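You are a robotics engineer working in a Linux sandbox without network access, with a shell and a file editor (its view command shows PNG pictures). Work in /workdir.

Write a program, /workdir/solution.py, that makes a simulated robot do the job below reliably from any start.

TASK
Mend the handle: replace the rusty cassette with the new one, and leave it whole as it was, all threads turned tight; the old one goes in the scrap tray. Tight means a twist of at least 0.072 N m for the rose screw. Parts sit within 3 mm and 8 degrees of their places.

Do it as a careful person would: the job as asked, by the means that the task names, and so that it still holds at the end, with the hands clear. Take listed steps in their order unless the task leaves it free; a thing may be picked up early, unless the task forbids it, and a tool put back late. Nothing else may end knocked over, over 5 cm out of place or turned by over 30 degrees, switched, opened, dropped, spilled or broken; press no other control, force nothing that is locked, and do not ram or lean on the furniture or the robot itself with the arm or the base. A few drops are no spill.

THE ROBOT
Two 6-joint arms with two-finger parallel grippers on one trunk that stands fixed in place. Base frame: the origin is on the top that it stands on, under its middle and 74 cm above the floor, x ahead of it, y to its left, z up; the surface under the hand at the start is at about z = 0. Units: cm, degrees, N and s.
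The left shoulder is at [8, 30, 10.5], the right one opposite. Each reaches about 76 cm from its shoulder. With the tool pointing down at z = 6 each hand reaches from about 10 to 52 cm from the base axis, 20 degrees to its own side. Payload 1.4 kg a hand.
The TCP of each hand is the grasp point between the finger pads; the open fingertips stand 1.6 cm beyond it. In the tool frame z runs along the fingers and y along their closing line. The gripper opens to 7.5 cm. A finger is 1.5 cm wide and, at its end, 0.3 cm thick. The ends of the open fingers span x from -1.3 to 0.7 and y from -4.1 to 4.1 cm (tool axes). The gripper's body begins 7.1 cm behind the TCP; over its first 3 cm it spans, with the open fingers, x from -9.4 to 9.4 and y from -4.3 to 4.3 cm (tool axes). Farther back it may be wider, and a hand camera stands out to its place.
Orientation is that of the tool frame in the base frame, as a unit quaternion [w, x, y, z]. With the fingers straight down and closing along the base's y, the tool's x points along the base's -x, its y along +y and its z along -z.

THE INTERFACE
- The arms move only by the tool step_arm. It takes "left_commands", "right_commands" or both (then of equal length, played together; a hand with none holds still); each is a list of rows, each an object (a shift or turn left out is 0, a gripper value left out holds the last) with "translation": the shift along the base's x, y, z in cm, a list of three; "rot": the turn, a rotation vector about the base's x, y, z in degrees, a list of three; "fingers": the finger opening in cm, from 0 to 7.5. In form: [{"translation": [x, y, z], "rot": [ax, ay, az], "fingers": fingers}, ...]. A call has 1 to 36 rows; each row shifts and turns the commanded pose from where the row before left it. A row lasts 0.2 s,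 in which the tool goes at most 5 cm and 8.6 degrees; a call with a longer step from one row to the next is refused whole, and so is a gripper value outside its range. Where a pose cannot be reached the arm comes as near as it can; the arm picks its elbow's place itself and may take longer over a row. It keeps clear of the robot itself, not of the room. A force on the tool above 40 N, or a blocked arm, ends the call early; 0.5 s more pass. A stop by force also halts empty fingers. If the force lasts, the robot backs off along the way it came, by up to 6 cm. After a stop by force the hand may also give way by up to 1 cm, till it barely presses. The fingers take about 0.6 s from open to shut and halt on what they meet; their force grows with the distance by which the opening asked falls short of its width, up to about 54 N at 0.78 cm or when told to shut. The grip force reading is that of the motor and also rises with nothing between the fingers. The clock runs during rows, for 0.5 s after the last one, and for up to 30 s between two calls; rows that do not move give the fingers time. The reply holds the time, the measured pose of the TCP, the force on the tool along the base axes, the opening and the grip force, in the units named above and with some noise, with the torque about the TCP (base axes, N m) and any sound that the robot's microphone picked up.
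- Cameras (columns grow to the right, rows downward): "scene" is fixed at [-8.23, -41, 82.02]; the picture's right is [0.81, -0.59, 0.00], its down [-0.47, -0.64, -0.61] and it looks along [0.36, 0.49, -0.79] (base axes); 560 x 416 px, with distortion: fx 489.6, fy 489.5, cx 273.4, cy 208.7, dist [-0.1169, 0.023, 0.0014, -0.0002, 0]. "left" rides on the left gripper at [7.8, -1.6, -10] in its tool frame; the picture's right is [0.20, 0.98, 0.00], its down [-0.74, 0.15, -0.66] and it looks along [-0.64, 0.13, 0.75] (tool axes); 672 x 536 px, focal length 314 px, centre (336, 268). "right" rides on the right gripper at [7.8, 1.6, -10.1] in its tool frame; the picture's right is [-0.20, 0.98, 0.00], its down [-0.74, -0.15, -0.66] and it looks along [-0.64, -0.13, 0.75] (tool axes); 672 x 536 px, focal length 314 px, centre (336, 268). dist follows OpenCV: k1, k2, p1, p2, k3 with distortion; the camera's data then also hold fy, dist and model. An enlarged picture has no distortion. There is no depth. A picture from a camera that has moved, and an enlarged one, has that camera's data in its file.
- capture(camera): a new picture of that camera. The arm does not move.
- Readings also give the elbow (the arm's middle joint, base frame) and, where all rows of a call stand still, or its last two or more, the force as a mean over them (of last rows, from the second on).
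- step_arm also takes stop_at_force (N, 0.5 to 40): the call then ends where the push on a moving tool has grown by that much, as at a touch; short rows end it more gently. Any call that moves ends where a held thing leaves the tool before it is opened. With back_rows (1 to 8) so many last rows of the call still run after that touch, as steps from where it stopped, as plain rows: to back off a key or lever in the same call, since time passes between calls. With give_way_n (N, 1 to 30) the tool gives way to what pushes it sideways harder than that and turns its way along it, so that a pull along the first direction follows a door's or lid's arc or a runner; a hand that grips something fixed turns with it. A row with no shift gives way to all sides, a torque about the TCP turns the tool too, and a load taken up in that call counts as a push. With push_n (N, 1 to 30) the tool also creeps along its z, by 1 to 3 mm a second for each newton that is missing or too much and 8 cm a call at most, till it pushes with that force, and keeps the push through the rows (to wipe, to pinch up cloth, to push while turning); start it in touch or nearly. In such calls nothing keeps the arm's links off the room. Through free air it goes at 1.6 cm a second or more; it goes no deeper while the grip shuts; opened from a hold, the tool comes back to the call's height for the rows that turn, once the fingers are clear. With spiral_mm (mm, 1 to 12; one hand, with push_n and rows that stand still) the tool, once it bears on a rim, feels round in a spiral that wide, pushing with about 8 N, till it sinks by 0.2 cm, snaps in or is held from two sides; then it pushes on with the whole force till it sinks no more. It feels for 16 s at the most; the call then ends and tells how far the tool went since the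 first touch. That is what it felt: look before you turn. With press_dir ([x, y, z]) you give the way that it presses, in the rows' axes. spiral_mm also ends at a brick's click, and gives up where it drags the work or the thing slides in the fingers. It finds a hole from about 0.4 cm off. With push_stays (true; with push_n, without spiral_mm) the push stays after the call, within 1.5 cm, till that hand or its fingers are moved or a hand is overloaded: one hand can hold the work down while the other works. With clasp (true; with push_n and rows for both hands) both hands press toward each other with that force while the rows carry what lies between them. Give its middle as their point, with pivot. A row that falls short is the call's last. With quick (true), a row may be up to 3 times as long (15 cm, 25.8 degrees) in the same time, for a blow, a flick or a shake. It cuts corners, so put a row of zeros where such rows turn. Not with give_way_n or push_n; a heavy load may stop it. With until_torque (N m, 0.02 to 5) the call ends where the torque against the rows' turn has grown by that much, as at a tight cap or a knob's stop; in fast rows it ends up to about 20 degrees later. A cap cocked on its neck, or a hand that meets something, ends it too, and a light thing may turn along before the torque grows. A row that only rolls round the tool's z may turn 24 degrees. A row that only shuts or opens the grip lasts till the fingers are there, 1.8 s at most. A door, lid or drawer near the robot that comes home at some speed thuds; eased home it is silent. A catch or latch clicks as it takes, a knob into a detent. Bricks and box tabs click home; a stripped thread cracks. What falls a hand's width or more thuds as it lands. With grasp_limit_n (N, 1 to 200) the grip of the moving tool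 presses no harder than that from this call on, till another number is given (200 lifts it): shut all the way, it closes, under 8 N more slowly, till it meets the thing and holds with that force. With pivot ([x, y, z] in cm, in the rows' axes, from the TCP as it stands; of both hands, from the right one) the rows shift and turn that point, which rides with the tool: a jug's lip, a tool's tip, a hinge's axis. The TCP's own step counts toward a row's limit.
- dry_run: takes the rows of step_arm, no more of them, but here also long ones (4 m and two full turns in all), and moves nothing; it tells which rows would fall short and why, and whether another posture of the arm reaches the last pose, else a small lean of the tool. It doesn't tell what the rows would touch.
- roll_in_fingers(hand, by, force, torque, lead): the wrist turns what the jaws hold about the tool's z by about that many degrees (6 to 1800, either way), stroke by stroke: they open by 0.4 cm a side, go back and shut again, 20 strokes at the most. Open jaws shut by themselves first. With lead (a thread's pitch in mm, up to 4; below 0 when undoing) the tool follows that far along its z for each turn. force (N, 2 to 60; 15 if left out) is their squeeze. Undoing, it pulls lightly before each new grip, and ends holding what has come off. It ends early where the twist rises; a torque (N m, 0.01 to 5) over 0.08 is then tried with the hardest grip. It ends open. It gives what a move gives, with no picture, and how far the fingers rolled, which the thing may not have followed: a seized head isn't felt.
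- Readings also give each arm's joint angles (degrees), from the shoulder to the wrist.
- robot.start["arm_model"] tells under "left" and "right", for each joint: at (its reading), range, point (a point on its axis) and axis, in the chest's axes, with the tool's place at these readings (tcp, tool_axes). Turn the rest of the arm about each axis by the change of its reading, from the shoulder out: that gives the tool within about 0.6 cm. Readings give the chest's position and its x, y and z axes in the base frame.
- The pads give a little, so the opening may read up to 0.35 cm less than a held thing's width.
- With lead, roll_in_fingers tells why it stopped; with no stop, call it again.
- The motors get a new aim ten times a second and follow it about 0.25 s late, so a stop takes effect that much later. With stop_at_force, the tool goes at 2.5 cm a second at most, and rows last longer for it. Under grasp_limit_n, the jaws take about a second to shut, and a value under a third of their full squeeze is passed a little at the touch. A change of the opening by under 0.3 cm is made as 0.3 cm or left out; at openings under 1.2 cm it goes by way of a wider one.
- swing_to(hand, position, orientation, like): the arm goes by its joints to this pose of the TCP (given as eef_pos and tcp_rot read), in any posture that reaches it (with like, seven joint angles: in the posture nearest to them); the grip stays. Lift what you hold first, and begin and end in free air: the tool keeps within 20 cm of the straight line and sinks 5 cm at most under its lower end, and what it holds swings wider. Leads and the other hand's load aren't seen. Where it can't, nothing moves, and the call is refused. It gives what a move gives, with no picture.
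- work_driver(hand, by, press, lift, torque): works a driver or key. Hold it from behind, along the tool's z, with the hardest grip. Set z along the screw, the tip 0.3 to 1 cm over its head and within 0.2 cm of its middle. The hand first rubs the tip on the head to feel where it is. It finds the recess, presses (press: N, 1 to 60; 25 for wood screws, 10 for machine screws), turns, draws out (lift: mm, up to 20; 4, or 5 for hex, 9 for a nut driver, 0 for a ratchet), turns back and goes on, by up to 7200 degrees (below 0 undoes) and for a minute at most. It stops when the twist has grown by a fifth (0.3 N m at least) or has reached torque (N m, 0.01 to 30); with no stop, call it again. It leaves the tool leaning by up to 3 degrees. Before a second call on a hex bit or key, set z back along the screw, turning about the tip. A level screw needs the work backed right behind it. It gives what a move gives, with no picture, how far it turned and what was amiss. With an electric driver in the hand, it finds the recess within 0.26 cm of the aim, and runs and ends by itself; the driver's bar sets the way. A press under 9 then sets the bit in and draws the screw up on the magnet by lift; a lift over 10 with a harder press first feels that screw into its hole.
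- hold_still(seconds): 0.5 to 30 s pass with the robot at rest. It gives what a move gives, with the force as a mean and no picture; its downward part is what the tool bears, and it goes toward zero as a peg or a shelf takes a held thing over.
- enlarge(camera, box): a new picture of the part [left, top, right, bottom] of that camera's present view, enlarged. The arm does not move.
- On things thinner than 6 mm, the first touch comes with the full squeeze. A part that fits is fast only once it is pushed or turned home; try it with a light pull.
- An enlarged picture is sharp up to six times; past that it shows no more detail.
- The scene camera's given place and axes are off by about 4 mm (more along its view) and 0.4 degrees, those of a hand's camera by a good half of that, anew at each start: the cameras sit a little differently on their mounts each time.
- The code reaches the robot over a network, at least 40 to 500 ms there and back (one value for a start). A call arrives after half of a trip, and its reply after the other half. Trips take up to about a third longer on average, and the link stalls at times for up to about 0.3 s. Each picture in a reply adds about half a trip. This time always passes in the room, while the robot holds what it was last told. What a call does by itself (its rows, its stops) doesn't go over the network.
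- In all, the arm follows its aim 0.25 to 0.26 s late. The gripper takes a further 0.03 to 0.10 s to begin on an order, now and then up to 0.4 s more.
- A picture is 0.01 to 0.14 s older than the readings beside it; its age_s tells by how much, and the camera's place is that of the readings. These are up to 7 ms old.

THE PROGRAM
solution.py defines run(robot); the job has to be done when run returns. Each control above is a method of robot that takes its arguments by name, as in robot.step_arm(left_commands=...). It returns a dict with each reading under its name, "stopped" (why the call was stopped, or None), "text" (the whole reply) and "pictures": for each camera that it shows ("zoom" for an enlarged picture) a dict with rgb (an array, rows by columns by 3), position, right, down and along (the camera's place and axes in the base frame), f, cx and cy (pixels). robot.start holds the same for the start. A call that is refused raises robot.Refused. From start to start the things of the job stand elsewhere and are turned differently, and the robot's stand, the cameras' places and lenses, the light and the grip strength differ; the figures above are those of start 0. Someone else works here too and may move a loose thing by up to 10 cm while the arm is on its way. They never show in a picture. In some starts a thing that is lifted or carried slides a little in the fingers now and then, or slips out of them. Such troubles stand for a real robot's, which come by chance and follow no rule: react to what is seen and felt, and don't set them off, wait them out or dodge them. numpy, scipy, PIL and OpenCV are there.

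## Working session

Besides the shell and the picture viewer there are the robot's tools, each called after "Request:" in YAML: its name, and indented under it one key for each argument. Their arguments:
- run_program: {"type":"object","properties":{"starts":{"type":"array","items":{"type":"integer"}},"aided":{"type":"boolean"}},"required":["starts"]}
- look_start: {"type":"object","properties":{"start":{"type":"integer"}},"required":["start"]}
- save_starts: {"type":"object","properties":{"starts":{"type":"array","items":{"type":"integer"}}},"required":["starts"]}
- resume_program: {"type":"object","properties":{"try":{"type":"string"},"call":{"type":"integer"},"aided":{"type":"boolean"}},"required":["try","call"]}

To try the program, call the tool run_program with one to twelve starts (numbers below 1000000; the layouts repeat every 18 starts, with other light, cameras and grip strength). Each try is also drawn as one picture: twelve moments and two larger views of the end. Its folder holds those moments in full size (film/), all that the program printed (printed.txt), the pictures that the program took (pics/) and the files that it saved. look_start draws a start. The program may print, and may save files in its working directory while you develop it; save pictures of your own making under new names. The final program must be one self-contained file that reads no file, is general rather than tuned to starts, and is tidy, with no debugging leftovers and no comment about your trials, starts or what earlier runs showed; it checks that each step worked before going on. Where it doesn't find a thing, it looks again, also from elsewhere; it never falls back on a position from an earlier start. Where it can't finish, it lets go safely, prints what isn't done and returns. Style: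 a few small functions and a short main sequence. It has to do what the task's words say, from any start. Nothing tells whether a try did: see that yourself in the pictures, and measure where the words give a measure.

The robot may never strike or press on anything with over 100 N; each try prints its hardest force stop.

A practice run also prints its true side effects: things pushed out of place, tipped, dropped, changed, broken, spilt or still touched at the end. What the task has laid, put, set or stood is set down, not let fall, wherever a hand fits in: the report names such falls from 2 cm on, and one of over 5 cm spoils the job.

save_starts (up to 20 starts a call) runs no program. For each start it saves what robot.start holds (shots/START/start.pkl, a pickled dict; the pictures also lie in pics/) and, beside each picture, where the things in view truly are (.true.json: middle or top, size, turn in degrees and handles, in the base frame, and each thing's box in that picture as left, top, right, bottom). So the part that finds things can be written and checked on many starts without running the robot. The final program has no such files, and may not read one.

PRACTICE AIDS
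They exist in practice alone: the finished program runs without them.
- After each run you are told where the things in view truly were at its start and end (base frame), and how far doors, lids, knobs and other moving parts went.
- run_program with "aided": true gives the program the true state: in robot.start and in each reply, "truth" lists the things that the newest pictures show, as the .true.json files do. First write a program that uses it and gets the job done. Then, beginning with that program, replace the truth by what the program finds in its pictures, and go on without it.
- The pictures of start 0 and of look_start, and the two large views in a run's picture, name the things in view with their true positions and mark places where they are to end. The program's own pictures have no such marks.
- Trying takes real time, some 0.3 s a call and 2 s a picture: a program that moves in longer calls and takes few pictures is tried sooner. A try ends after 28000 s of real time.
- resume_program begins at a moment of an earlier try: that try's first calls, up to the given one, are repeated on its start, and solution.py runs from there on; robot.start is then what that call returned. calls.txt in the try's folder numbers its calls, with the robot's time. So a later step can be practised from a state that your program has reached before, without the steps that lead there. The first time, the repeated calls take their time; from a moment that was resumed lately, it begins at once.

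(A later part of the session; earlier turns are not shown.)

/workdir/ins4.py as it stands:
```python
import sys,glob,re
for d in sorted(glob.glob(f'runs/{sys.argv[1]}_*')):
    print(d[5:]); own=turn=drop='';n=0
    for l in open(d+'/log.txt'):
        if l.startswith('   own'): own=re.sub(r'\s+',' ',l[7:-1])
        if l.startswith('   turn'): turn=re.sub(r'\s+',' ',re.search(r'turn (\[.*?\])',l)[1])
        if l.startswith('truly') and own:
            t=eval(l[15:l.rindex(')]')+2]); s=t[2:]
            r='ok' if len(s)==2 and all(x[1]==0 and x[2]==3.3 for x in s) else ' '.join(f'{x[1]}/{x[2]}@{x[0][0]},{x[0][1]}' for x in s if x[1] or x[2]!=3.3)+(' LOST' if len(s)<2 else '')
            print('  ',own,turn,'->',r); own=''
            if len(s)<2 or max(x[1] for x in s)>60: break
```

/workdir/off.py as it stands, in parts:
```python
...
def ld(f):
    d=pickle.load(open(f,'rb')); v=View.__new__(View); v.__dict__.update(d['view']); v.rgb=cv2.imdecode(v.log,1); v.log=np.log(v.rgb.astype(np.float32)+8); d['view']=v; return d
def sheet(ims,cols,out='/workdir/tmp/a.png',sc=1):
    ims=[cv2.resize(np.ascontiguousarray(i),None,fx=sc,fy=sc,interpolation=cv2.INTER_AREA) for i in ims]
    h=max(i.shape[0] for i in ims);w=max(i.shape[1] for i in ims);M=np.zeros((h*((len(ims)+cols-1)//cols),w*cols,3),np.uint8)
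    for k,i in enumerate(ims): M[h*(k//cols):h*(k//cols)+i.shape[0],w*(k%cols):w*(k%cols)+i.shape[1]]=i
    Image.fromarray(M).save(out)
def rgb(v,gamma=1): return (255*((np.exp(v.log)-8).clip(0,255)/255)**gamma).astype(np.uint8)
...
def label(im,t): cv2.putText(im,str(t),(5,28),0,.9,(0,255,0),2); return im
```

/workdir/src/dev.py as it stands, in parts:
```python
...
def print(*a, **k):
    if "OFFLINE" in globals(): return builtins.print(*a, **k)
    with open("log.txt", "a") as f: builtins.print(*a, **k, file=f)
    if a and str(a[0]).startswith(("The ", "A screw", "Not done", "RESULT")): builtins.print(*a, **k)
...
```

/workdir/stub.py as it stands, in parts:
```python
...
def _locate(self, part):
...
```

```bash
cd /workdir; python3 ins4.py 093; for s in 254 257 260; do echo == $s; grep -E "^(FAKE|REAL|The |Not|   hang|   pushed|   stop|   HEARD)" runs/093_start$s/log.txt | cut -c1-150 | head -60; done
```

```text
093_start250
   [-0.04 0. ] [-0.08 -0.01] yaw 0.7 amiss 0.7 [-0.14 -0.09 0.19] -> ok
   [ 0.03 -0.05] [-0.02 -0.04] yaw 0.8 amiss 0.67 [ 0.09 0.12 -0.06] -> ok
093_start251
   [-0.03 -0.03] [-0.08 -0.01] yaw 0.8 amiss 0.61 [ 0.16 0.14 -0.25] -> ok
   [-0.02 -0.06] [-0.01 -0.05] yaw -0.1 amiss 0.48 [ 0.05 0.07 -0.12] -> ok
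093_start252
   [-0.05 -0.01] [ 0.04 -0.02] yaw -1.5 amiss 0.5 [ 0.16 -0.11 0.02] -> ok
   [-0.11 0. ] [0.04 0.01] yaw -2.4 amiss 0.6 [ 0.09 -0.01 0.1 ] -> ok
093_start253
   [ 0.03 -0.05] [-0.02 -0.02] yaw 0.8 amiss 0.73 [-0.04 0. -0.11] -> 10/3.2@-0.2,-1.9
   [-0.01 -0.06] [-0.06 -0.05] yaw 0.8 amiss 0.53 [ 0.05 0.07 -0.35] -> ok
   [-0.05 -0.01] [-0.05 -0.02] yaw -0.0 amiss 0.41 [-0.01 -0.03 0.01] -> ok
093_start254
093_start255
   [ 0.08 -0.04] [-0.02 -0.03] yaw 1.5 amiss 1.23 [ 0.1 0.06 -0.12] -> 15/3.3@-0.2,1.9
   [0. 0.01] [-0.06 -0.02] yaw 0.9 amiss 0.56 [ 0.02 -0.15 0.16] -> ok
   [-0.03 0. ] [-0.08 0.02] yaw 0.8 amiss 0.86 [ 0.13 -0.04 -0.24] -> 16/3.4@-0.1,-1.7
   [-0.04 0. ] [-0.05 0.01] yaw 0.1 amiss 0.85 [-0.21 0.06 0.01] -> ok
093_start256
   [ 0.02 -0.07] [-0.02 -0.04] yaw 0.5 amiss 0.73 [-0.19 0.11 -0.02] -> 5/3.2@-0.2,1.9
   [-0.05 -0.02] [-0.03 0.02] yaw -0.3 amiss 0.76 [ 0.2 -0.06 0.1 ] -> 14/3.4@-0.1,-1.7
   [-0.07 -0.05] [ 0.03 -0.08] yaw -1.5 amiss 0.89 [ 0.15 0.1 -0.18] -> ok
   [-0.03 -0.02] [-0.02 -0.01] yaw -0.1 amiss 0.39 [-0.14 -0.08 0.14] -> ok
093_start257
093_start258
   [-0.04 0.01] [-0.07 -0.02] yaw 0.4 amiss 0.64 [-0.16 -0.12 0.11] -> ok
093_start259
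   [-0.06 -0.03] [-0.02 -0.03] yaw -0.7 amiss 0.16 [ 0. -0.09 -0.08] -> ok
   [-0.01 -0.02] [0.01 0. ] yaw -0.3 amiss 0.75 [-0.12 -0.12 -0.1 ] -> ok
093_start260
093_start261
   [-0.06 -0.03] [-0.02 -0.02] yaw -0.5 amiss 0.21 [-0.17 0.06 -0.04] -> ok
   [-0.02 -0.06] [-0.03 -0.05] yaw 0.1 amiss 0.44 [-0.04 0.2 -0.12] -> ok
== 254
   HEARD pop at 59.0
   stop: stopped in row 7 (right hand): the force on the tool changed by as much as was a [-5.81 -7.99  4.33]
   HEARD pop at 90.8
   stop: stopped in row 5 (right hand): the force on the tool changed by as much as was a [0.   1.83 7.09]
   stop: stopped in row 3 (right hand): the force on the tool changed by as much as was a [0.03 1.79 7.05]
   stop: stopped in row 6 (right hand): the force on the tool changed by as much as was a [-0.09 -1.81  6.96]
   stop: stopped in row 7 (right hand): the force on the tool changed by as much as was a [-6.37 14.48  5.59]
FAKE [ 0.12 -0.05] [ 0.04 -0.06]
   hang [ 0.11 -0.05] [ 0.05 -0.08] [1.07 1.61]
   pushed 1.67 -0.085 [-0.12  0.03] [ 0.11 -0.32  0.07]
   hang [ 0.11 -0.07] [-0.15  0.04] [4.15 2.5 ]
   pushed 1.67 0.175 [ 0.15 -0.1 ] [-0.01  0.01  0.05]
   pushed 1.35 0.003 [0.02 0.03] [-0.13  0.06  0.02]
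   hang [0.01 0.04] [-0.13  0.07] [2.27 1.6 ]
   pushed 1.67 0.0 [0.02 0.04] [ 0.   -0.46 -0.  ]
   hang [0.04 0.02] [-0.03  0.06] [1.07 0.81]
REAL
   hang [-0.08  0.07] [-0.02  0.09] [-1.07  1.65]
   pushed 1.67 -0.005 [0.04 0.  ] [ 0.01 -0.12  0.07]
Not done, as the plate cannot be found: fit the plate, tighten the first screw, tighten the second screw, press on the cover, press on the lever.
== 257
   HEARD pop at 63.4
   stop: stopped in row 7 (right hand): the force on the tool changed by as much as was a [-5.56 -8.14  4.4 ]
   HEARD pop at 89.9
   stop: stopped in row 7 (right hand): the force on the tool changed by as much as was a [-0.05  1.75  7.03]
   stop: stopped in row 7 (right hand): the force on the tool changed by as much as was a [ 0.02 -1.75  6.95]
FAKE [ 0.01 -0.08] [-0.16  0.03]
   hang [-0.   -0.07] [-0.11  0.04] [1.79 2.45]
   pushed 1.67 0.079 [ 0.01 -0.08] [-0.02 -0.05 -0.01]
   pushed 1.53 0.08 [ 0.01 -0.08] [-0.01 -0.05 -0.01]
   pushed 1.38 0.079 [ 0.01 -0.08] [-0.01 -0.05 -0.01]
   pushed 1.24 -0.012 [0.01 0.01] [-0.02 -0.06 -0.01]
   hang [0.01 0.01] [-0.11  0.05] [1.91 1.45]
   pushed 1.67 0.134 [-0.12  0.06] [ 0.01  0.08 -0.01]
   pushed 1.43 0.139 [-0.13  0.05] [0.15 0.04 0.08]
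   pushed 1.18 0.124 [-0.11  0.05] [0.08 0.09 0.04]
   pushed 0.97 0.016 [-0.01  0.01] [0.09 0.09 0.04]
   pushed 0.97 0.012 [-0.01 -0.  ] [0.09 0.1  0.04]
   hang [-0.    0.01] [-0.01 -0.  ] [0.2  0.33]
REAL
   hang [-0.01  0.09] [ 0.14 -0.04] [-2.26  2.96]
   pushed 1.67 0.077 [0.   0.08] [-0.07 -0.02 -0.13]
   pushed 1.53 0.018 [-0.01  0.02] [-0.06 -0.01 -0.09]
   pushed 1.5 0.018 [0.   0.02] [-0.07 -0.02 -0.09]
   pushed 1.47 -0.04 [ 0.   -0.04] [-0.07 -0.02 -0.08]
   hang [ 0.   -0.02] [ 0.14 -0.02] [-2.24  1.32]
   pushed 1.67 0.064 [0.07 0.02] [-0.03 -0.26  0.05]
   pushed 1.55 0.047 [0.05 0.03] [-0.05 -0.22  0.06]
   pushed 1.47 0.053 [0.06 0.04] [-0.05 -0.25  0.07]
   pushed 1.37 0.053 [0.06 0.04] [-0.06 -0.37  0.07]
   pushed 1.28 0.06 [0.07 0.04] [-0.04 -0.37  0.05]
   pushed 1.17 0.043 [0.05 0.05] [-0.14 -0.62  0.08]
   pushed 1.09 0.276 [ 0.27 -0.07] [-0.18 -1.03  0.05]
   pushed 0.97 0.267 [ 0.26 -0.06] [-0.13 -0.8   0.05]
   hang [0.17 0.  ] [ 0.26 -0.08] [-1.46  4.57]
   pushed 1.67 0.122 [ 0.12 -0.03] [-0.   -0.06 -0.03]
   pushed 1.45 0.098 [ 0.09 -0.06] [ 0.02 -0.1  -0.03]
   pushed 1.27 0.246 [ 0.24 -0.07] [-0.16 -0.23 -0.04]
   pushed 0.97 0.249 [ 0.24 -0.08] [-0.18 -0.25 -0.04]
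   pushed 0.97 0.23 [ 0.22 -0.07] [-0.21 -0.4  -0.05]
   pushed 0.97 0.23 [ 0.22 -0.07] [-0.22 -0.41 -0.06]
   pushed 0.97 0.207 [ 0.19 -0.07] [-0.29 -0.35 -0.05]
   pushed 0.97 0.215 [ 0.2  -0.07] [-0.28 -0.31 -0.01]
   hang [0.23 0.09] [ 0.21 -0.06] [0.27 4.82]
   pushed 1.67 0.12 [0.07 0.16] [ 0.04 -0.01 -0.  ]
   pushed 1.45 0.286 [0.24 0.17] [ 0.07 -0.14 -0.1 ]
   pushed 0.97 0.256 [0.21 0.17] [ 0.25 -0.34 -0.13]
   pushed 0.97 0.302 [0.26 0.17] [ 0.39 -0.27  0.03]
   pushed 0.97 0.298 [0.27 0.14] [ 0.37 -0.29 -0.07]
   pushed 0.97 0.276 [0.24 0.16] [ 0.46 -0.35 -0.11]
   pushed 0.97 0.253 [0.21 0.16] [ 0.51 -0.28  0.02]
   pushed 0.97 0.238 [0.19 0.16] [ 0.4  -0.26 -0.11]
   hang [0.19 0.15] [ 0.27 -0.1 ] [-1.19  5.56]
   pushed 1.67 0.323 [0.29 0.16] [-0.09 -0.2   0.05]
   pushed 1.09 0.243 [0.24 0.09] [-0.08 -0.03  0.03]
   pushed 0.97 0.265 [0.22 0.15] [-0.09  0.01  0.08]
   pushed 0.97 0.311 [0.28 0.15] [-0.11 -0.2   0.05]
   pushed 0.97 0.312 [0.28 0.15] [-0.14 -0.21  0.05]
   pushed 0.97 0.31 [0.27 0.16] [-0.   -0.35  0.05]
   pushed 0.97 0.228 [0.18 0.14] [-0.08  0.04  0.07]
   pushed 0.97 0.35 [0.23 0.28] [-0.01 -0.56  0.03]
== 260
   HEARD pop at 69.6
   stop: stopped in row 7 (right hand): the force on the tool changed by as much as was a [-5.7  -7.92  4.43]
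   HEARD pop at 103.0
   stop: stopped in row 7 (right hand): the force on the tool changed by as much as was a [-4.19  6.95  6.01]
   stop: stopped in row 7 (right hand): the force on the tool changed by as much as was a [0.02 1.76 7.09]
   stop: stopped in row 4 (right hand): the force on the tool changed by as much as was a [-0.05  1.81  7.05]
   stop: stopped in row 5 (left hand): the force on the tool changed by as much as was as [-0.07 -1.73  7.09]
   stop: stopped in row 2 (left hand): the force on the tool changed by as much as was as [-0.11 -1.74  7.1 ]
   stop: stopped in row 4 (left hand): the force on the tool changed by as much as was as [-0.06 -1.68  7.12]
   stop: stopped in row 7 (left hand): the force on the tool changed by as much as was as [-6.75 14.6   5.32]
   stop: stopped in row 15 (right hand): the force on the tool changed by as much as was  [-0.27 -0.08  5.31]
FAKE [-0.1 -0. ] [ 0.03 -0.08]
   hang [-0.11 -0.01] [ 0.05 -0.09] [-2.53  1.78]
   pushed 1.67 0.077 [ 0.01 -0.08] [0.02 0.25 0.02]
   pushed 1.53 0.07 [-0.   -0.08] [0.02 0.41 0.03]
   pushed 1.41 0.035 [-0.03 -0.05] [0.04 0.17 0.03]
   pushed 1.34 0.04 [-0.02 -0.05] [0.04 0.09 0.03]
   pushed 1.27 -0.024 [-0.06 -0.  ] [0.02 0.16 0.01]
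   hang [-0.04 -0.08] [-0.05 -0.  ] [0.11 1.75]
   pushed 1.67 0.099 [-0.05 -0.08] [-0.06  0.17  0.  ]
   pushed 1.49 0.087 [-0.04 -0.07] [-0.07  0.16  0.01]
   pushed 1.34 0.094 [-0.04 -0.08] [-0.07  0.06  0.01]
   pushed 1.17 -0.029 [0.01 0.03] [-0.06  0.04 -0.  ]
   hang [-0.    0.02] [-0.05 -0.01] [0.79 0.72]
REAL
   hang [0.12 0.04] [-0.1   0.08] [3.44 0.93]
The plate: its screws do not hang right.
   stop: stopped in row 7 (left hand): the force on the tool changed by as much as was as [-6.46 14.29  5.39]
   hang [0.1  0.05] [-0.08  0.1 ] [2.93 1.33]
   pushed 1.67 0.147 [-0.11  0.1 ] [ 0.03  0.26 -0.  ]
   pushed 1.41 0.065 [-0.08  0.02] [-0.11  0.44  0.01]
   pushed 1.29 -0.129 [ 0.14 -0.06] [-0.13  0.6  -0.  ]
   hang [0.07 0.02] [ 0.15 -0.05] [-1.32  2.28]
   pushed 1.67 0.043 [ 0.04 -0.03] [-0.02  0.01 -0.02]
   pushed 1.59 0.041 [ 0.03 -0.05] [-0.01  0.02 -0.02]
   pushed 1.52 0.034 [ 0.02 -0.06] [-0.01  0.03 -0.02]
   pushed 1.46 0.018 [-0.01 -0.08] [-0.02  0.01 -0.03]
   pushed 1.42 0.092 [ 0.07 -0.09] [-0.02  0.11 -0.03]
   pushed 1.26 0.101 [ 0.08 -0.09] [0.02 0.13 0.01]
   pushed 1.08 0.117 [ 0.11 -0.04] [ 0.15 -0.16  0.01]
   pushed 0.97 0.051 [ 0.03 -0.08] [ 0.19  0.09 -0.01]
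   hang [ 0.12 -0.01] [-0.01 -0.07] [1.99 1.49]
   pushed 1.67 -0.004 [ 0.38 -0.03] [ 0.25  0.32 -0.03]
   hang [ 0.12 -0.02] [ 0.18 -0.06] [-1.07  3.23]
   pushed 1.67 0.158 [ 0.14 -0.1 ] [-0.05 -0.06  0.01]
   pushed 1.39 0.177 [ 0.16 -0.08] [ 0.   -0.14 -0.  ]
   pushed 1.07 0.285 [ 0.27 -0.1 ] [ 0.07  0.22 -0.03]
   pushed 0.97 0.262 [ 0.25 -0.07] [ 0.17  0.07 -0.04]
   pushed 0.97 0.304 [ 0.29 -0.11] [ 0.27  0.36 -0.01]
   pushed 0.97 0.203 [ 0.19 -0.09] [ 0.28 -0.21 -0.03]
   pushed 0.97 -0.015 [-0.05 -0.11] [ 0.29 -0.36 -0.01]
   hang [ 0.24 -0.08] [-0.04 -0.08] [4.5  2.41]
   pushed 1.67 -0.091 [-0.09  0.02] [-0.08 -0.13 -0.02]
   hang [-0.1   0.03] [ 0.01 -0.03] [-1.72  1.31]
   pushed 1.67 0.085 [-0.09 -0.01] [-0.1  -0.07 -0.02]
   pushed 1.52 0.117 [-0.13 -0.04] [-0.13 -0.2  -0.03]
   pushed 1.31 0.087 [-0.12 -0.09] [-0.25 -0.63 -0.05]
   pushed 1.15 0.125 [-0.16 -0.1 ] [-0.28 -0.52 -0.05]
   pushed 0.97 0.171 [-0.21 -0.11] [-0.23 -0.51 -0.04]
   pushed 0.97 0.168 [-0.19 -0.06] [-0.32 -0.47 -0.05]
```

```bash
cd /workdir; cat off.py; cat src/2_shape.py | sed -n 1,277p
```

```text
"""offline helpers: from off import *"""
import glob,os,sys,json
OFFLINE=1
exec(''.join(open(f).read() for f in sorted(glob.glob('/workdir/src/[1-4]_*.py')))+open('/workdir/src/dev.py').read())
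from PIL import Image
def dump(*a,**k): pass
def ld(f):
    d=pickle.load(open(f,'rb')); v=View.__new__(View); v.__dict__.update(d['view']); v.rgb=cv2.imdecode(v.log,1); v.log=np.log(v.rgb.astype(np.float32)+8); d['view']=v; return d
def sheet(ims,cols,out='/workdir/tmp/a.png',sc=1):
    ims=[cv2.resize(np.ascontiguousarray(i),None,fx=sc,fy=sc,interpolation=cv2.INTER_AREA) for i in ims]
    h=max(i.shape[0] for i in ims);w=max(i.shape[1] for i in ims);M=np.zeros((h*((len(ims)+cols-1)//cols),w*cols,3),np.uint8)
    for k,i in enumerate(ims): M[h*(k//cols):h*(k//cols)+i.shape[0],w*(k%cols):w*(k%cols)+i.shape[1]]=i
    Image.fromarray(M).save(out)
def rgb(v,gamma=1): return (255*((np.exp(v.log)-8).clip(0,255)/255)**gamma).astype(np.uint8)
def dots(im,uv,c=(255,0,255),r=1):
    for q in np.reshape(uv,(-1,2)): cv2.circle(im,tuple(int(x) for x in np.rint(q)),r,c,-1)
    return im
def label(im,t): cv2.putText(im,str(t),(5,28),0,.9,(0,255,0),2); return im
# ---------------------------------------------------------------- shapes

def ring(radius, z, y=0, count=48):
    a = np.arange(count) * 2 * np.pi / count
    return np.c_[radius * np.cos(a), y + radius * np.sin(a), z + 0 * a]


def drum(*profile):
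    return np.concatenate([ring(radius, z) for radius, z in profile])


def square(side, z):
    return apply(flat(0, 0, z, 45), ring(side / 2 ** .5, 0, count=4))


def bar(half, bottom, top, length, bevel):
    return np.r_[grid([-half, half], [0, length - bevel], [bottom + bevel, top - bevel]),
                 grid([bevel - half, half - bevel], [0, length - bevel], [bottom, top]),
                 grid([bevel - half, half - bevel], [length], [bottom + bevel, top - bevel])]


def along(loops, step=.1):
    """Points at even steps along closed lines, and the line's direction at each."""
    points, directions = [], []
    for loop in loops:
        sides = np.roll(loop, -1, 0) - loop
        ends = np.cumsum(norm(sides, axis=1))
        at = np.arange(step / 2, ends[-1], step)
        side = np.searchsorted(ends, at)
        directions.append(unit(sides[side]))
        points.append(loop[side] + sides[side] - (ends[side] - at)[:, None] * directions[-1])
    return np.concatenate(points), np.concatenate(directions)


def outline(view, T, bodies):
    """The outline of convex bodies at T as the view shows it, in their own frame."""
    pixels = [view.project(apply(T, body)).astype(np.float32) for body in bodies]
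    hulls = [cv2.convexHull(each, returnPoints=False).ravel() for each in pixels]
    parts = []
    for body, hull in zip(bodies, hulls):
        points, directions = along([body[hull]])
        free = [all(cv2.pointPolygonTest(each[other], tuple(pixel), True) < 1 for each, other in zip(pixels, hulls))
                for pixel in view.project(apply(T, points))]
        parts.append((points[free], directions[free]))
    return tuple(map(np.concatenate, zip(*parts)))


def slopes(view, sigma):
    """The colours' gradients as complex numbers, in units of the picture's grain."""
    down_, right = np.gradient(view.blurred(sigma), axis=(0, 1))
    slope = right + 1j * down_
    return slope / (3 * np.median(norm(slope[::4, ::4], axis=-1)) + .003)


def sample_complex(image, pixels):
    return sample(image.real, pixels) + 1j * sample(image.imag, pixels)


def normals(view, points, directions):
    return unit(view.project(points + .01 * directions) - view.project(points)) @ [1j, -1]


def on_edges(view, T, lines, places, blur):
    """For each of the places in the frame T, how well the lines run along edges there, up to 1."""
    slope = slopes(view, 1.5)
    field = ndimage.gaussian_filter((slope ** 2).sum(-1) / (norm(slope, axis=-1) ** 2 + 1), blur)
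    points, ahead = (apply(T, placed(each, places)) for each in (lines[0], lines[0] + lines[1]))
    pixels = view.project(points)
    score = (sample_complex(field, pixels) / normals(view, points, ahead - points) ** 2).real
    return (score * view.shows(pixels)).mean(1)


def peaks(places, score, apart, least):
    """Up to three of the places that score best and lie apart, as poses."""
    for _ in range(3):
        if score.max() > least:
            best = places[score.argmax()]
            peaks.score = score.max()  #DEV
            yield flat(*best)
            score = np.where(norm(places[:, :2] - best[:2], axis=1) < apart, -1, score)


def matches(view, T, lines, places, blur, least=-1):
    """The poses near T at which the lines run best along edges."""
    score = on_edges(view, T, lines, places, blur * view.scale(T[:3, 3]))
    return (T @ place for place in peaks(places, score, .25, least))


def nearest_edges(view, slope, points, directions, reach):
    """For each point of a line: whether an edge runs near it, its pixel, and the way to its brighter side."""
    normal, offsets = normals(view, points, directions), np.arange(-reach - 1, reach + 2)
    across = np.c_[normal.real, normal.imag]
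    pixels = view.project(points)[:, None] + offsets[:, None] * across[:, None]
    turned = sample_complex(slope, pixels) / normal[:, None, None]
    strength, sideways = norm(turned.real, axis=-1), norm(turned.imag, axis=-1)
    crests = ((strength >= np.roll(strength, 1, 1)) & (strength >= np.roll(strength, -1, 1)) & (strength > .7)
              & (sideways < .5 * strength) & (abs(offsets) <= reach) & view.shows(pixels))
    each, peak = np.arange(len(points)), np.argmax(crests * np.log1p(strength) / (1 + (offsets / reach) ** 2), 1)
    before, at, after = (strength[each, peak + i] for i in (-1, 0, 1))
    shift = np.clip((before - after) / 2 / np.minimum(before - 2 * at + after, -1e-6), -1, 1)
    brighter = np.sign(turned.real[each, peak].sum(-1))
    return crests[each, peak], pixels[each, peak] + shift[:, None] * across, brighter[:, None] * across


def fit_edges(view, T, lines_at, doubt, blur):
    """Fits a pose near T, and how far light bleeds over edges. Gives it and the share of the lines seen."""
    slope, x, doubt = slopes(view, 1.2), np.zeros(7), np.r_[doubt, 1]
    for reach in (8, 5, 3, 2):
        now = T @ nudge(x)
        points, directions = lines_at(now)
        seen, edge, across = nearest_edges(view, slope, apply(now, points), directions @ now[:3, :3].T, reach)

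        def misfit(x):
            return ((view.project(apply(T @ nudge(x), points)) - edge) * across).sum(1)[seen] - x[6]

        for _ in range(2):
            weight = 1 / (1 + (3 * misfit(x) / reach) ** 2)
            x = least_squares(lambda x: np.r_[weight * misfit(x) / blur, x / doubt], x, method="lm", ftol=1e-3).x
    fit_edges.x = x  #DEV
    shown = view.shows(view.project(apply(now, points))).mean()
    return T @ nudge(x), np.sum(abs(misfit(x)) < 1.5) / len(points) / max(shown, .7)


@dataclass(eq=False)
class Part:
    """A thing whose frame T lies at the middle of its underside, and has no yaw when it is mounted."""
    name: str
    colours: tuple          # the least and most logarithms of red and blue over green, and of green over the picture's
    radius: float
    height: float
    seat: float = 0         # the height of its underside when mounted
    tip: float = 0          # the fingertips' height over its underside when it is held
    box: tuple = (0, 0, 0, 0)   # seen from above, it reaches its radius beyond this rectangle
    bodies: tuple = ()      # convex clouds of points
    marks: tuple = ()       # closed lines on its top
    period: int = 180       # it is the same after this turn
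    turns: tuple = (0,)     # the yaws at which it is sought
    yaws: tuple = tuple(range(-180, 180, 15))   # from where it can be gripped
    snaps: bool = False     # it is a push fit
    blur: float = 2.5       # the doubt of its edges in pixels
    T: np.ndarray = None

    def mounted(self):
        return [flat(0, 0, self.seat, yaw) for yaw in range(0, 360, self.period)]

    def solid(self):
        return (self.T, *self.box, self.radius, self.T[2, 3] + max(self.height, 1.7))

    def band(self, low, high, step):
        """Points at its top's height that lie between low and high beyond its outline."""
        x0, x1, y0, y1 = np.add(self.box, np.array([-1, 1, -1, 1]) * (self.radius + high))
        points = grid(*(np.linspace(a, b, int((b - a) / step) + 2) for a, b in ((x0, x1), (y0, y1))), [self.height])
        beyond = outside(points, *self.box) - self.radius
        return points[(beyond >= low) & (beyond <= high + .01)]

    def lines(self, view, T, marks=None):
        lines = [outline(view, T, self.bodies)] + [along([mark]) for mark in self.marks[:marks]]
        return tuple(map(np.concatenate, zip(*lines)))

    def fits(self, view, T, reach, turn, count):
        """So many poses, at most reach and turn from T, that fit its edges, each with the share that it explains."""
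        if self.marks and on_spindle(T) and T[2, 3] < SPINDLE_TOP - .8:
            turn = 0    # the spindle holds its yaw, and hides the hole that tells it
        shifts = np.linspace(-reach, reach, 2 * int(reach / .12) + 1)
        doubt = np.array([reach / 2, reach / 2, .2, 3, 3, 6 if turn else .01])
        lines = [each[::3] for each in self.lines(view, T, marks=1 if turn > 15 else None)]
        places = grid(shifts, shifts, [0], range(-12, 13, 2) if any(self.box) else [0])
        for T in islice(matches(view, T, lines, places, .08), count):
            if self.marks:  # the first is round, and the others tell its yaw
                T, share = fit_edges(view, T, lambda T: self.lines(view, T, marks=1), doubt * [1, 1, 1, 1, 1, .01], self.blur)
            if self.marks[1:]:
                T = next(matches(view, T, along(self.marks[1:]), grid([0], [0], [0], range(-turn, turn + 1, 2)), .03))
            if len(self.marks) != 1:
                T, share = fit_edges(view, T, lambda T: self.lines(view, T), doubt, self.blur)
            yield T, share

    def measure(self, view, guesses, reach, turn):
        """Its pose by its edges, near one of the guesses, or None."""
        best, most = None, 0
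        for i, guess in enumerate(guesses):
            for T, share in self.fits(view, guess, reach, turn, 1 if i else 3):
                score = share - .12 * min(norm((T - guess)[:3, 3]) / reach, 1.5)
                if share > .47 and score > most + self.blur / 50:
                    best, most = T, score
                    self.share = share  #DEV
                    if share > .85:
                        return best
        return best

    def alike(self, view):
        """How like the part's colour each pixel is, up to 1."""
        image = view.blurred(.8)
        colours = np.dstack([image[..., [0, 2]] - image[..., 1:2], image[..., 1] - np.percentile(image[..., 1], 60)])
        return np.exp(-norm((colours - np.clip(colours, *self.colours)) / [.1, .1, .2], axis=-1) ** 2).astype(np.float32)

    def likeness(self, view, T):
        return mean_at(view, self.alike(view), self.band(-9, -.3, .8), np.array([[*T[:3, 3], yaw_of(T)]]), .3)[0]

    def likely(self, view, places):
        """The places at which the picture looks like the part, the best first."""
        alike, step = self.alike(view), 1.6 if self.box[0] else .8
        places = places[view.shows(view.project(places[:, :3])) & (unit(view.T[:3, 3] - places[:, :3])[:, 2] > .55)]
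        within = mean_at(view, alike, self.band(-9, -.3, step), places, .3) if len(places) else np.zeros(0)
        places, within = places[within > .4], within[within > .4]
        if not len(places):
            return []
        score = within - mean_at(view, alike, self.band(.8, 1.9, step), places, .1)
        if not any(self.box):
            score += on_edges(view, np.eye(4), along([ring(self.radius, self.height)], .4), places, 2)
        return list(peaks(places, score, 2, .35))


class Tray(Part):
    def mounted(self):
        return []

    def measure(self, view, guesses, reach, turn):
        """The pose nearest to the guess that takes in the ground under its colour, some of which may be hidden, or None."""
        ground = grid(*[np.arange(-12, 12, .2)] * 2, [0], [0]) + [*guesses[0][:2, 3], 0, 0]
        covered = mean_at(view, self.alike(view), grid([0], [0], [0, self.height]), ground, 0) > .75
        covered = ndimage.binary_opening(covered.reshape(120, 120), iterations=2).ravel()
        if covered.sum() < 900:
            return None
        points = apply(inv(guesses[0]), ground[covered, :3][::7])
        places = grid(*[np.arange(-3, 3.1, .2)] * 2, [0], range(-10, 11, 2))
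        within = (outside(placed(points, places), -5.9, 5.9, -4.9, 4.9) == 0).mean(1)
        best = np.argmax(within - norm(places * [.01, .01, 0, .002], axis=1))
        self.share = within[best], covered.sum()  #DEV
        return guesses[0] @ inv(flat(*places[best])) if within[best] > .93 else None


def screw_head(view, T):
    """Where in the frame T the top of a screw's head is; not a number if none is seen near its origin."""
    found = T
    for reach, step in ((.45, .025), (.04, .008)):
        places = grid(*[np.arange(-reach, reach, step)] * 2, [0], [0])
        found = next(matches(view, found, along([ring(.29, 0), ring(.36, 0)], .06), places, .015, .4), None)
        if found is None:
            return np.full(3, np.nan)
    return (inv(T) @ found)[:3, 3]


def screw_heads(view, T, top):
    """How far each screw's head seems to be from its place in the frame T, with its top at that height."""
    return [screw_head(view, T @ pose([0, y, top])) for y in SCREWS]


def handle_parts():
    brown = (.25, -1.5, -3), (.65, -.5, -1.05)
    cassette = dict(radius=2.44, height=1, seat=3.5, tip=.15, bodies=(drum((2.44, 0), (2.44, 1)),),
                    marks=(ring(2.44, 1), square(.86, 1), *(ring(.3, 1, y) for y in SCREWS)))
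    return [
        Part("lever", brown, 1, 4, 6.1, 2, (0, 0, 0, 10), period=360, turns=range(0, 360, 10), yaws=(-90, 90), snaps=True, blur=14,
             bodies=(drum((1.2, 0), (1.2, .3)), drum((1, 0), (1, 3.88), (.85, 4.03)), bar(.85, 2.85, 3.82, 11, .2))),
        Part("cover", brown, 2.84, 2.6, 3.5, .9, period=360, yaws=tuple(range(18, 360, 36)), snaps=True,
             bodies=(drum((2.83, 0), (2.85, 2.25), (2.7, 2.6)),), marks=(ring(.68, 2.6),)),
        Part("plate", ((-.1, -.2, -.8), (.15, .1, -.15)), 2.5, .8, 4.5, .3,
             yaws=(*range(-45, 46, 15), *range(135, 226, 15)),
             bodies=(drum((2.5, 0), (2.5, .8)),), marks=(ring(2.5, .8), square(.86, .8))),
        Part("rusty cassette", ((.5, -1.2, -1.5), (1, -.5, -.2)), **cassette),
        Part("new cassette", ((-2, .15, -1.5), (-.25, 1, .5)), **cassette),
        Tray("tray", ((.9, -1.3, -3), (2.5, .3, 1)), .7, 2.2, box=(-5.3, 5.3, -4.3, 4.3), turns=range(0, 180, 10),
             bodies=(grid([-9, 9], [-8, 8], [0, 2.2]),))]


def on_spindle(T):
    return norm(T[:2, 3]) < .6


def resting(part, origin, yaw=0):
    """The places (x, y, z, yaw) on the table and the door at which a part may lie."""
    step = .8 if any(part.box) else .35
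    places = grid(np.arange(4, 58, step), np.arange(-54, 46, step), [0], np.add(part.turns, yaw)) - np.r_[origin, 0]
    places[outside(places, -7, 7, -6, 15) == 0, 2] = DOOR_TOP
    return places
```

```bash
cd /workdir; awk '/^REAL/{f=1} f' runs/093_start257/log.txt | sed -n 1,70p | cut -c1-170; ls runs/093_start257 | tail -150 | head -30 | tr '\n' ' '
```

```text
REAL
   door right 2 of 2 2.0 [-0.01  0.01  0.01] [0.05 0.02 0.03]
   see plate [ 6.41 -5.33  3.4 ] -45 -> [ 0.02 -0.02  0.01] [ 0.1  0.1 -0. ] 0.93 | err [ 0.   0.  -0.1] 0 
   hang [-0.01  0.09] [ 0.14 -0.04] [-2.26  2.96]
   door NOT SEEN right 1
   see plate [ 6.43 -5.35  3.41] -45 -> [-0.05 -0.09 -0.08] [-0.1  0.1 -0.4] 0.88 | err [-0.  -0.  -0.2] -0 
   see plate [ 6.38 -5.44  3.33] -45 -> [ 0.01 -0.01  0.02] [ 0.  -0.   0.1] 0.84 | err [-0.  -0.  -0.2] -0 
   see plate [ 6.39 -5.45  3.35] -45 -> [ 0.01  0.06 -0.01] [ 0.  -0.   0.1] 0.82 | err [-0.   0.  -0.2] -0 
   pushed 1.67 0.077 [0.   0.08] [-0.07 -0.02 -0.13]
   see plate [ 6.4  -5.39  3.34] -45 -> [-0. -0.  0.] [-0.  -0.  -0.2] 0.84 | err [-0.   0.  -0.2] -0 
   pushed 1.53 0.018 [-0.01  0.02] [-0.06 -0.01 -0.09]
   see plate [ 6.4  -5.39  3.34] -45 -> [-0.01  0.01 -0.  ] [ 0.  -0.   0.4] 0.84 | err [-0.   0.  -0.2] 0 
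   pushed 1.5 0.018 [0.   0.02] [-0.07 -0.02 -0.09]
   see plate [ 6.39 -5.38  3.34] -45 -> [ 0.   -0.01  0.01] [-0.   0.  -0.4] 0.84 | err [-0.   0.  -0.2] -0 
   pushed 1.47 -0.04 [ 0.   -0.04] [-0.07 -0.02 -0.08]
   door right 2 of 2 0.3 [ 0.01 -0.    0.  ] [ 0.   -0.03 -0.04]
   see plate [ 6.39 -5.39  3.35] -45 -> [0.03 0.09 0.08] [ 0.  -0.   0.4] 0.93 | err [ 0.   0.1 -0.1] 0 
   hang [ 0.   -0.02] [ 0.14 -0.02] [-2.24  1.32]
   door right 2 of 2 3.4 [0.11 0.   0.06] [ 0.14 -0.08 -0.18]
   see plate [ 6.42 -5.3   3.43] -45 -> [ 0.02  0.05 -0.01] [-0.   0.1 -0. ] 0.74 | err [ 0.   0.2 -0.1] 0 
   see plate [ 6.44 -5.25  3.42] -45 -> [-0.05  0.02 -0.05] [-0.1  0.   0.1] 0.6 | err [-0.   0.2 -0.1] 0 
   see plate [ 6.39 -5.23  3.38] -45 -> [-0.14  0.13  0.02] [ 0.  -0.1 -1.5] 0.6 | err [ 0.   0.1 -0.1] -0 
   pushed 1.67 0.064 [0.07 0.02] [-0.03 -0.26  0.05]
   see plate [ 6.25 -5.1   3.39] -46 -> [ 0.03 -0.08 -0.  ] [-0.1  0.1 -0.2] 0.59 | err [ 0.1  0.  -0.1] -1 
   pushed 1.55 0.047 [0.05 0.03] [-0.05 -0.22  0.06]
   see plate [ 6.27 -5.18  3.39] -47 -> [ 0.01 -0.01  0.  ] [ 0.   0.  -0.1] 0.58 | err [ 0.1  0.  -0.1] -1 
   pushed 1.47 0.053 [0.06 0.04] [-0.05 -0.25  0.07]
   see plate [ 6.28 -5.19  3.39] -47 -> [-0.08  0.08  0.01] [ 0.  -0.  -0.2] 0.6 | err [ 0.1  0.1 -0.1] 0 
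   pushed 1.37 0.053 [0.06 0.04] [-0.06 -0.37  0.07]
   see plate [ 6.2  -5.11  3.4 ] -47 -> [-0.    0.07 -0.02] [ 0.1 -0.1 -0. ] 0.62 | err [ 0.1  0.2 -0.1] 0 
   pushed 1.28 0.06 [0.07 0.04] [-0.04 -0.37  0.05]
   see plate [ 6.2  -5.03  3.38] -47 -> [-0.14  0.08  0.02] [-0.  0. -2.] 0.63 | err [ 0.1  0.  -0.1] 0 
   pushed 1.17 0.043 [0.05 0.05] [-0.14 -0.62  0.08]
   see plate [ 6.05 -4.96  3.4 ] -49 -> [-0.23  0.28 -0.01] [-0.   0.  -0.5] 0.77 | err [ 0.   0.1 -0.1] -0 
   pushed 1.09 0.276 [ 0.27 -0.07] [-0.18 -1.03  0.05]
   see plate [ 5.82 -4.67  3.39] -49 -> [ 0.06 -0.07 -0.01] [0.  0.  2.9] 0.69 | err [ 0.1  0.1 -0.1] -1 
   pushed 0.97 0.267 [ 0.26 -0.06] [-0.13 -0.8   0.05]
   door right 2 of 2 0.2 [-0.02 -0.01 -0.02] [-0.05  0.04  0.02]
   see plate [ 5.88 -4.75  3.38] -47 -> [-0.02 -0.02  0.05] [ 0.1 -0.1  0.2] 0.92 | err [ 0.1  0.  -0.1] -0 
   hang [0.17 0.  ] [ 0.26 -0.08] [-1.46  4.57]
   door right 2 of 2 1.6 [-0.01  0.04  0.05] [ 0.21 -0.02  0.07]
   see plate [ 5.85 -4.77  3.44] -46 -> [ 0.01 -0.03 -0.  ] [0.1 0.2 0.1] 0.72 | err [ 0.1  0.  -0.1] -0 
   see plate [ 5.86 -4.8   3.44] -46 -> [-0.07  0.05  0.01] [-0.1  0.1 -0.1] 0.68 | err [-0.   0.1 -0.1] -0 
   see plate [ 5.8  -4.74  3.44] -46 -> [-0.    0.06 -0.03] [ 0.  -0.2  0.2] 0.6 | err [-0.   0.1 -0.1] -0 
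   pushed 1.67 0.122 [ 0.12 -0.03] [-0.   -0.06 -0.03]
   see plate [ 5.79 -4.68  3.41] -46 -> [-0.03  0.06 -0.  ] [0.  0.  0.1] 0.6 | err [-0.   0.2 -0.1] -0 
   pushed 1.45 0.098 [ 0.09 -0.06] [ 0.02 -0.1  -0.03]
   see plate [ 5.76 -4.62  3.41] -46 -> [-0.08 -0.03 -0.  ] [-0.1  0.  -3.6] 0.58 | err [-0.   0.1 -0.1] 0 
   pushed 1.27 0.246 [ 0.24 -0.07] [-0.16 -0.23 -0.04]
   see plate [ 5.67 -4.65  3.41] -50 -> [-0.02 -0.05  0.  ] [ 0.   0.  -0.5] 0.59 | err [-0.   0.1 -0.1] 1 
   pushed 0.97 0.249 [ 0.24 -0.08] [-0.18 -0.25 -0.04]
   see plate [ 5.66 -4.7   3.41] -50 -> [-0.04  0.09  0.02] [ 0. -0.  0.] 0.61 | err [-0.1  0.2 -0.1] 1 
   pushed 0.97 0.23 [ 0.22 -0.07] [-0.21 -0.4  -0.05]
   see plate [ 5.62 -4.61  3.42] -50 -> [-0.03 -0.02 -0.01] [ 0.   0.  -0.5] 0.61 | err [-0.   0.2 -0.1] 0 
   pushed 0.97 0.23 [ 0.22 -0.07] [-0.22 -0.41 -0.06]
   see plate [ 5.59 -4.63  3.42] -51 -> [-0.03  0.02 -0.  ] [-0.1 -0.   0.3] 0.62 | err [-0.   0.2 -0.1] 1 
   pushed 0.97 0.207 [ 0.19 -0.07] [-0.29 -0.35 -0.05]
   see plate [ 5.56 -4.61  3.41] -50 -> [ 0.02 -0.04 -0.  ] [ 0.  -0.  -0.5] 0.59 | err [-0.   0.2 -0.1] 0 
   pushed 0.97 0.215 [ 0.2  -0.07] [-0.28 -0.31 -0.01]
   door right 2 of 2 0.4 [ 0.03 -0.01  0.  ] [-0.03 -0.09 -0.08]
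   see plate [ 5.58 -4.65  3.41] -51 -> [ 0.08 -0.12  0.02] [ 0.1 -0.2 -0.2] 0.93 | err [ 0.1  0.1 -0.1] -0 
   hang [0.23 0.09] [ 0.21 -0.06] [0.27 4.82]
   door NOT SEEN right 1
   see plate [ 5.66 -4.77  3.43] -51 -> [-0.11 -0.02 -0.04] [-0.3  0.1 -0.1] 0.91 | err [-0.   0.1 -0.1] -0 
   see plate [ 5.55 -4.79  3.39] -51 -> [-0.01  0.1   0.04] [ 0.  -0.   0.2] 0.89 | err [-0.1  0.2 -0.1] 0 
   see plate [ 5.54 -4.69  3.44] -51 -> [ 0.01  0.05 -0.  ] [-0.  -0.   0.1] 0.84 | err [-0.1  0.2 -0.1] 0 
   pushed 1.67 0.12 [0.07 0.16] [ 0.04 -0.01 -0.  ]
   see plate [ 5.55 -4.63  3.43] -51 -> [-0.03  0.03 -0.02] [-0.   0.1  2.8] 0.84 | err [-0.1  0.2 -0.1] -0 
   pushed 1.45 0.286 [0.24 0.17] [ 0.07 -0.14 -0.1 ]
   see plate [ 5.53 -4.61  3.41] -48 -> [0.08 0.12 0.  ] [0.2 0.1 4.3] 0.84 | err [-0.1  0.2 -0.1] 0 
d060_locate.pkl d061_locate.pkl d062_locate.pkl d063_locate.pkl d064_locate.pkl d065_locate.pkl d066_locate.pkl d067_locate.pkl d068_locate.pkl d069_locate.pkl d070_locate.pkl d071_wide.pkl d072_locate.pkl d073_locate.pkl d074_locate.pkl d075_locate.pkl d076_locate.pkl d077_locate.pkl d078_locate.pkl d079_locate.pkl d080_locate.pkl d081_locate.pkl d082_locate.pkl d083_wide.pkl d084_locate.pkl d085_nodoor.pkl d086_locate.pkl d087_locate.pkl d088_locate.pkl d089_locate.pkl 
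```

```bash
cd /workdir; cat > t40.py <<'E'
from off import *
import sys
d=sys.argv[1]; fs=sorted(glob.glob(f'runs/{d}/d*_locate.pkl'))
sel=[f for f in fs if int(sys.argv[2])<=int(os.path.basename(f)[1:4])<=int(sys.argv[3])]
ims=[]
for f in sel:
    x=ld(f); ims.append(label(rgb(x['view']).copy(),os.path.basename(f)[1:4]))
    print(os.path.basename(f)[:4], x['tool'][:3,3], round(x['width'],2), [(t['name'][5:],t['centre'],t['tilt'],t['foot_top_z']) for t in x['truth'] if t['name'] in('rose plate','rose screw')])
sheet(ims,4,sc=.55)
E
python3 t40.py 093_start257 52 64
```

```text
d053 [ 7.4  -4.24  8.04] 3.02 [('plate', [39.4, -12.9, 3.9], 0, [3.5, 4.3]), ('screw', [40.7, -11.6, 3.3], 0, [1.8, 4.7]), ('screw', [38.1, -14.3, 3.3], 0, [1.8, 4.7])]
d054 [ 7.44 -4.43  6.49] 3.02 [('plate', [39.4, -12.9, 3.9], 0, [3.5, 4.3]), ('screw', [40.7, -11.6, 3.3], 0, [1.8, 4.7]), ('screw', [38.1, -14.3, 3.3], 0, [1.8, 4.7])]
d055 [ 7.47 -4.41  6.04] 3.02 [('plate', [39.4, -12.9, 3.9], 0, [3.5, 4.3]), ('screw', [40.7, -11.6, 3.3], 0, [1.8, 4.7]), ('screw', [38.1, -14.3, 3.3], 0, [1.8, 4.7])]
d056 [ 7.47 -4.41  6.  ] 3.02 [('plate', [39.4, -12.9, 3.9], 0, [3.5, 4.3]), ('screw', [40.6, -11.6, 3.3], 0, [1.8, 4.7]), ('screw', [38.1, -14.3, 3.3], 0, [1.8, 4.7])]
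d057 [ 7.46 -4.41  6.  ] 3.02 [('plate', [39.4, -12.9, 3.9], 0, [3.5, 4.3]), ('screw', [40.6, -11.6, 3.3], 0, [1.8, 4.7]), ('screw', [38.1, -14.3, 3.3], 0, [1.8, 4.7])]
d058 [ 7.47 -4.42  6.  ] 3.02 [('plate', [39.4, -12.9, 3.9], 0, [3.5, 4.3]), ('screw', [40.6, -11.7, 3.3], 0, [1.8, 4.7]), ('screw', [38.1, -14.3, 3.3], 0, [1.8, 4.7])]
d060 [ 4.67 -6.35 15.05] 3.02 [('plate', [39.4, -12.9, 3.9], 0, [3.5, 4.3]), ('screw', [40.6, -11.7, 3.3], 0, [1.8, 4.7]), ('screw', [38.1, -14.3, 3.3], 0, [1.8, 4.7])]
d061 [ 5.01 -6.27  8.28] 3.02 [('plate', [39.4, -12.9, 3.9], 0, [3.5, 4.3]), ('screw', [40.6, -11.7, 3.3], 0, [1.8, 4.7]), ('screw', [38.1, -14.3, 3.3], 0, [1.8, 4.7])]
d062 [ 4.95 -6.27  6.57] 3.02 [('plate', [39.4, -12.9, 3.9], 0, [3.5, 4.3]), ('screw', [40.6, -11.7, 3.3], 0, [1.8, 4.7]), ('screw', [38.1, -14.3, 3.3], 0, [1.8, 4.7])]
d063 [ 4.9  -6.3   5.92] 3.02 [('plate', [39.2, -12.7, 3.9], 0, [3.5, 4.3]), ('screw', [40.5, -11.5, 3.3], 0, [1.8, 4.7]), ('screw', [37.9, -14.0, 3.3], 0, [1.8, 4.7])]
d064 [ 4.92 -6.32  5.91] 3.0 [('plate', [39.2, -12.7, 3.9], 0, [3.5, 4.3]), ('screw', [40.4, -11.5, 3.3], 0, [1.8, 4.7]), ('screw', [37.9, -14.0, 3.3], 0, [1.8, 4.7])]
```

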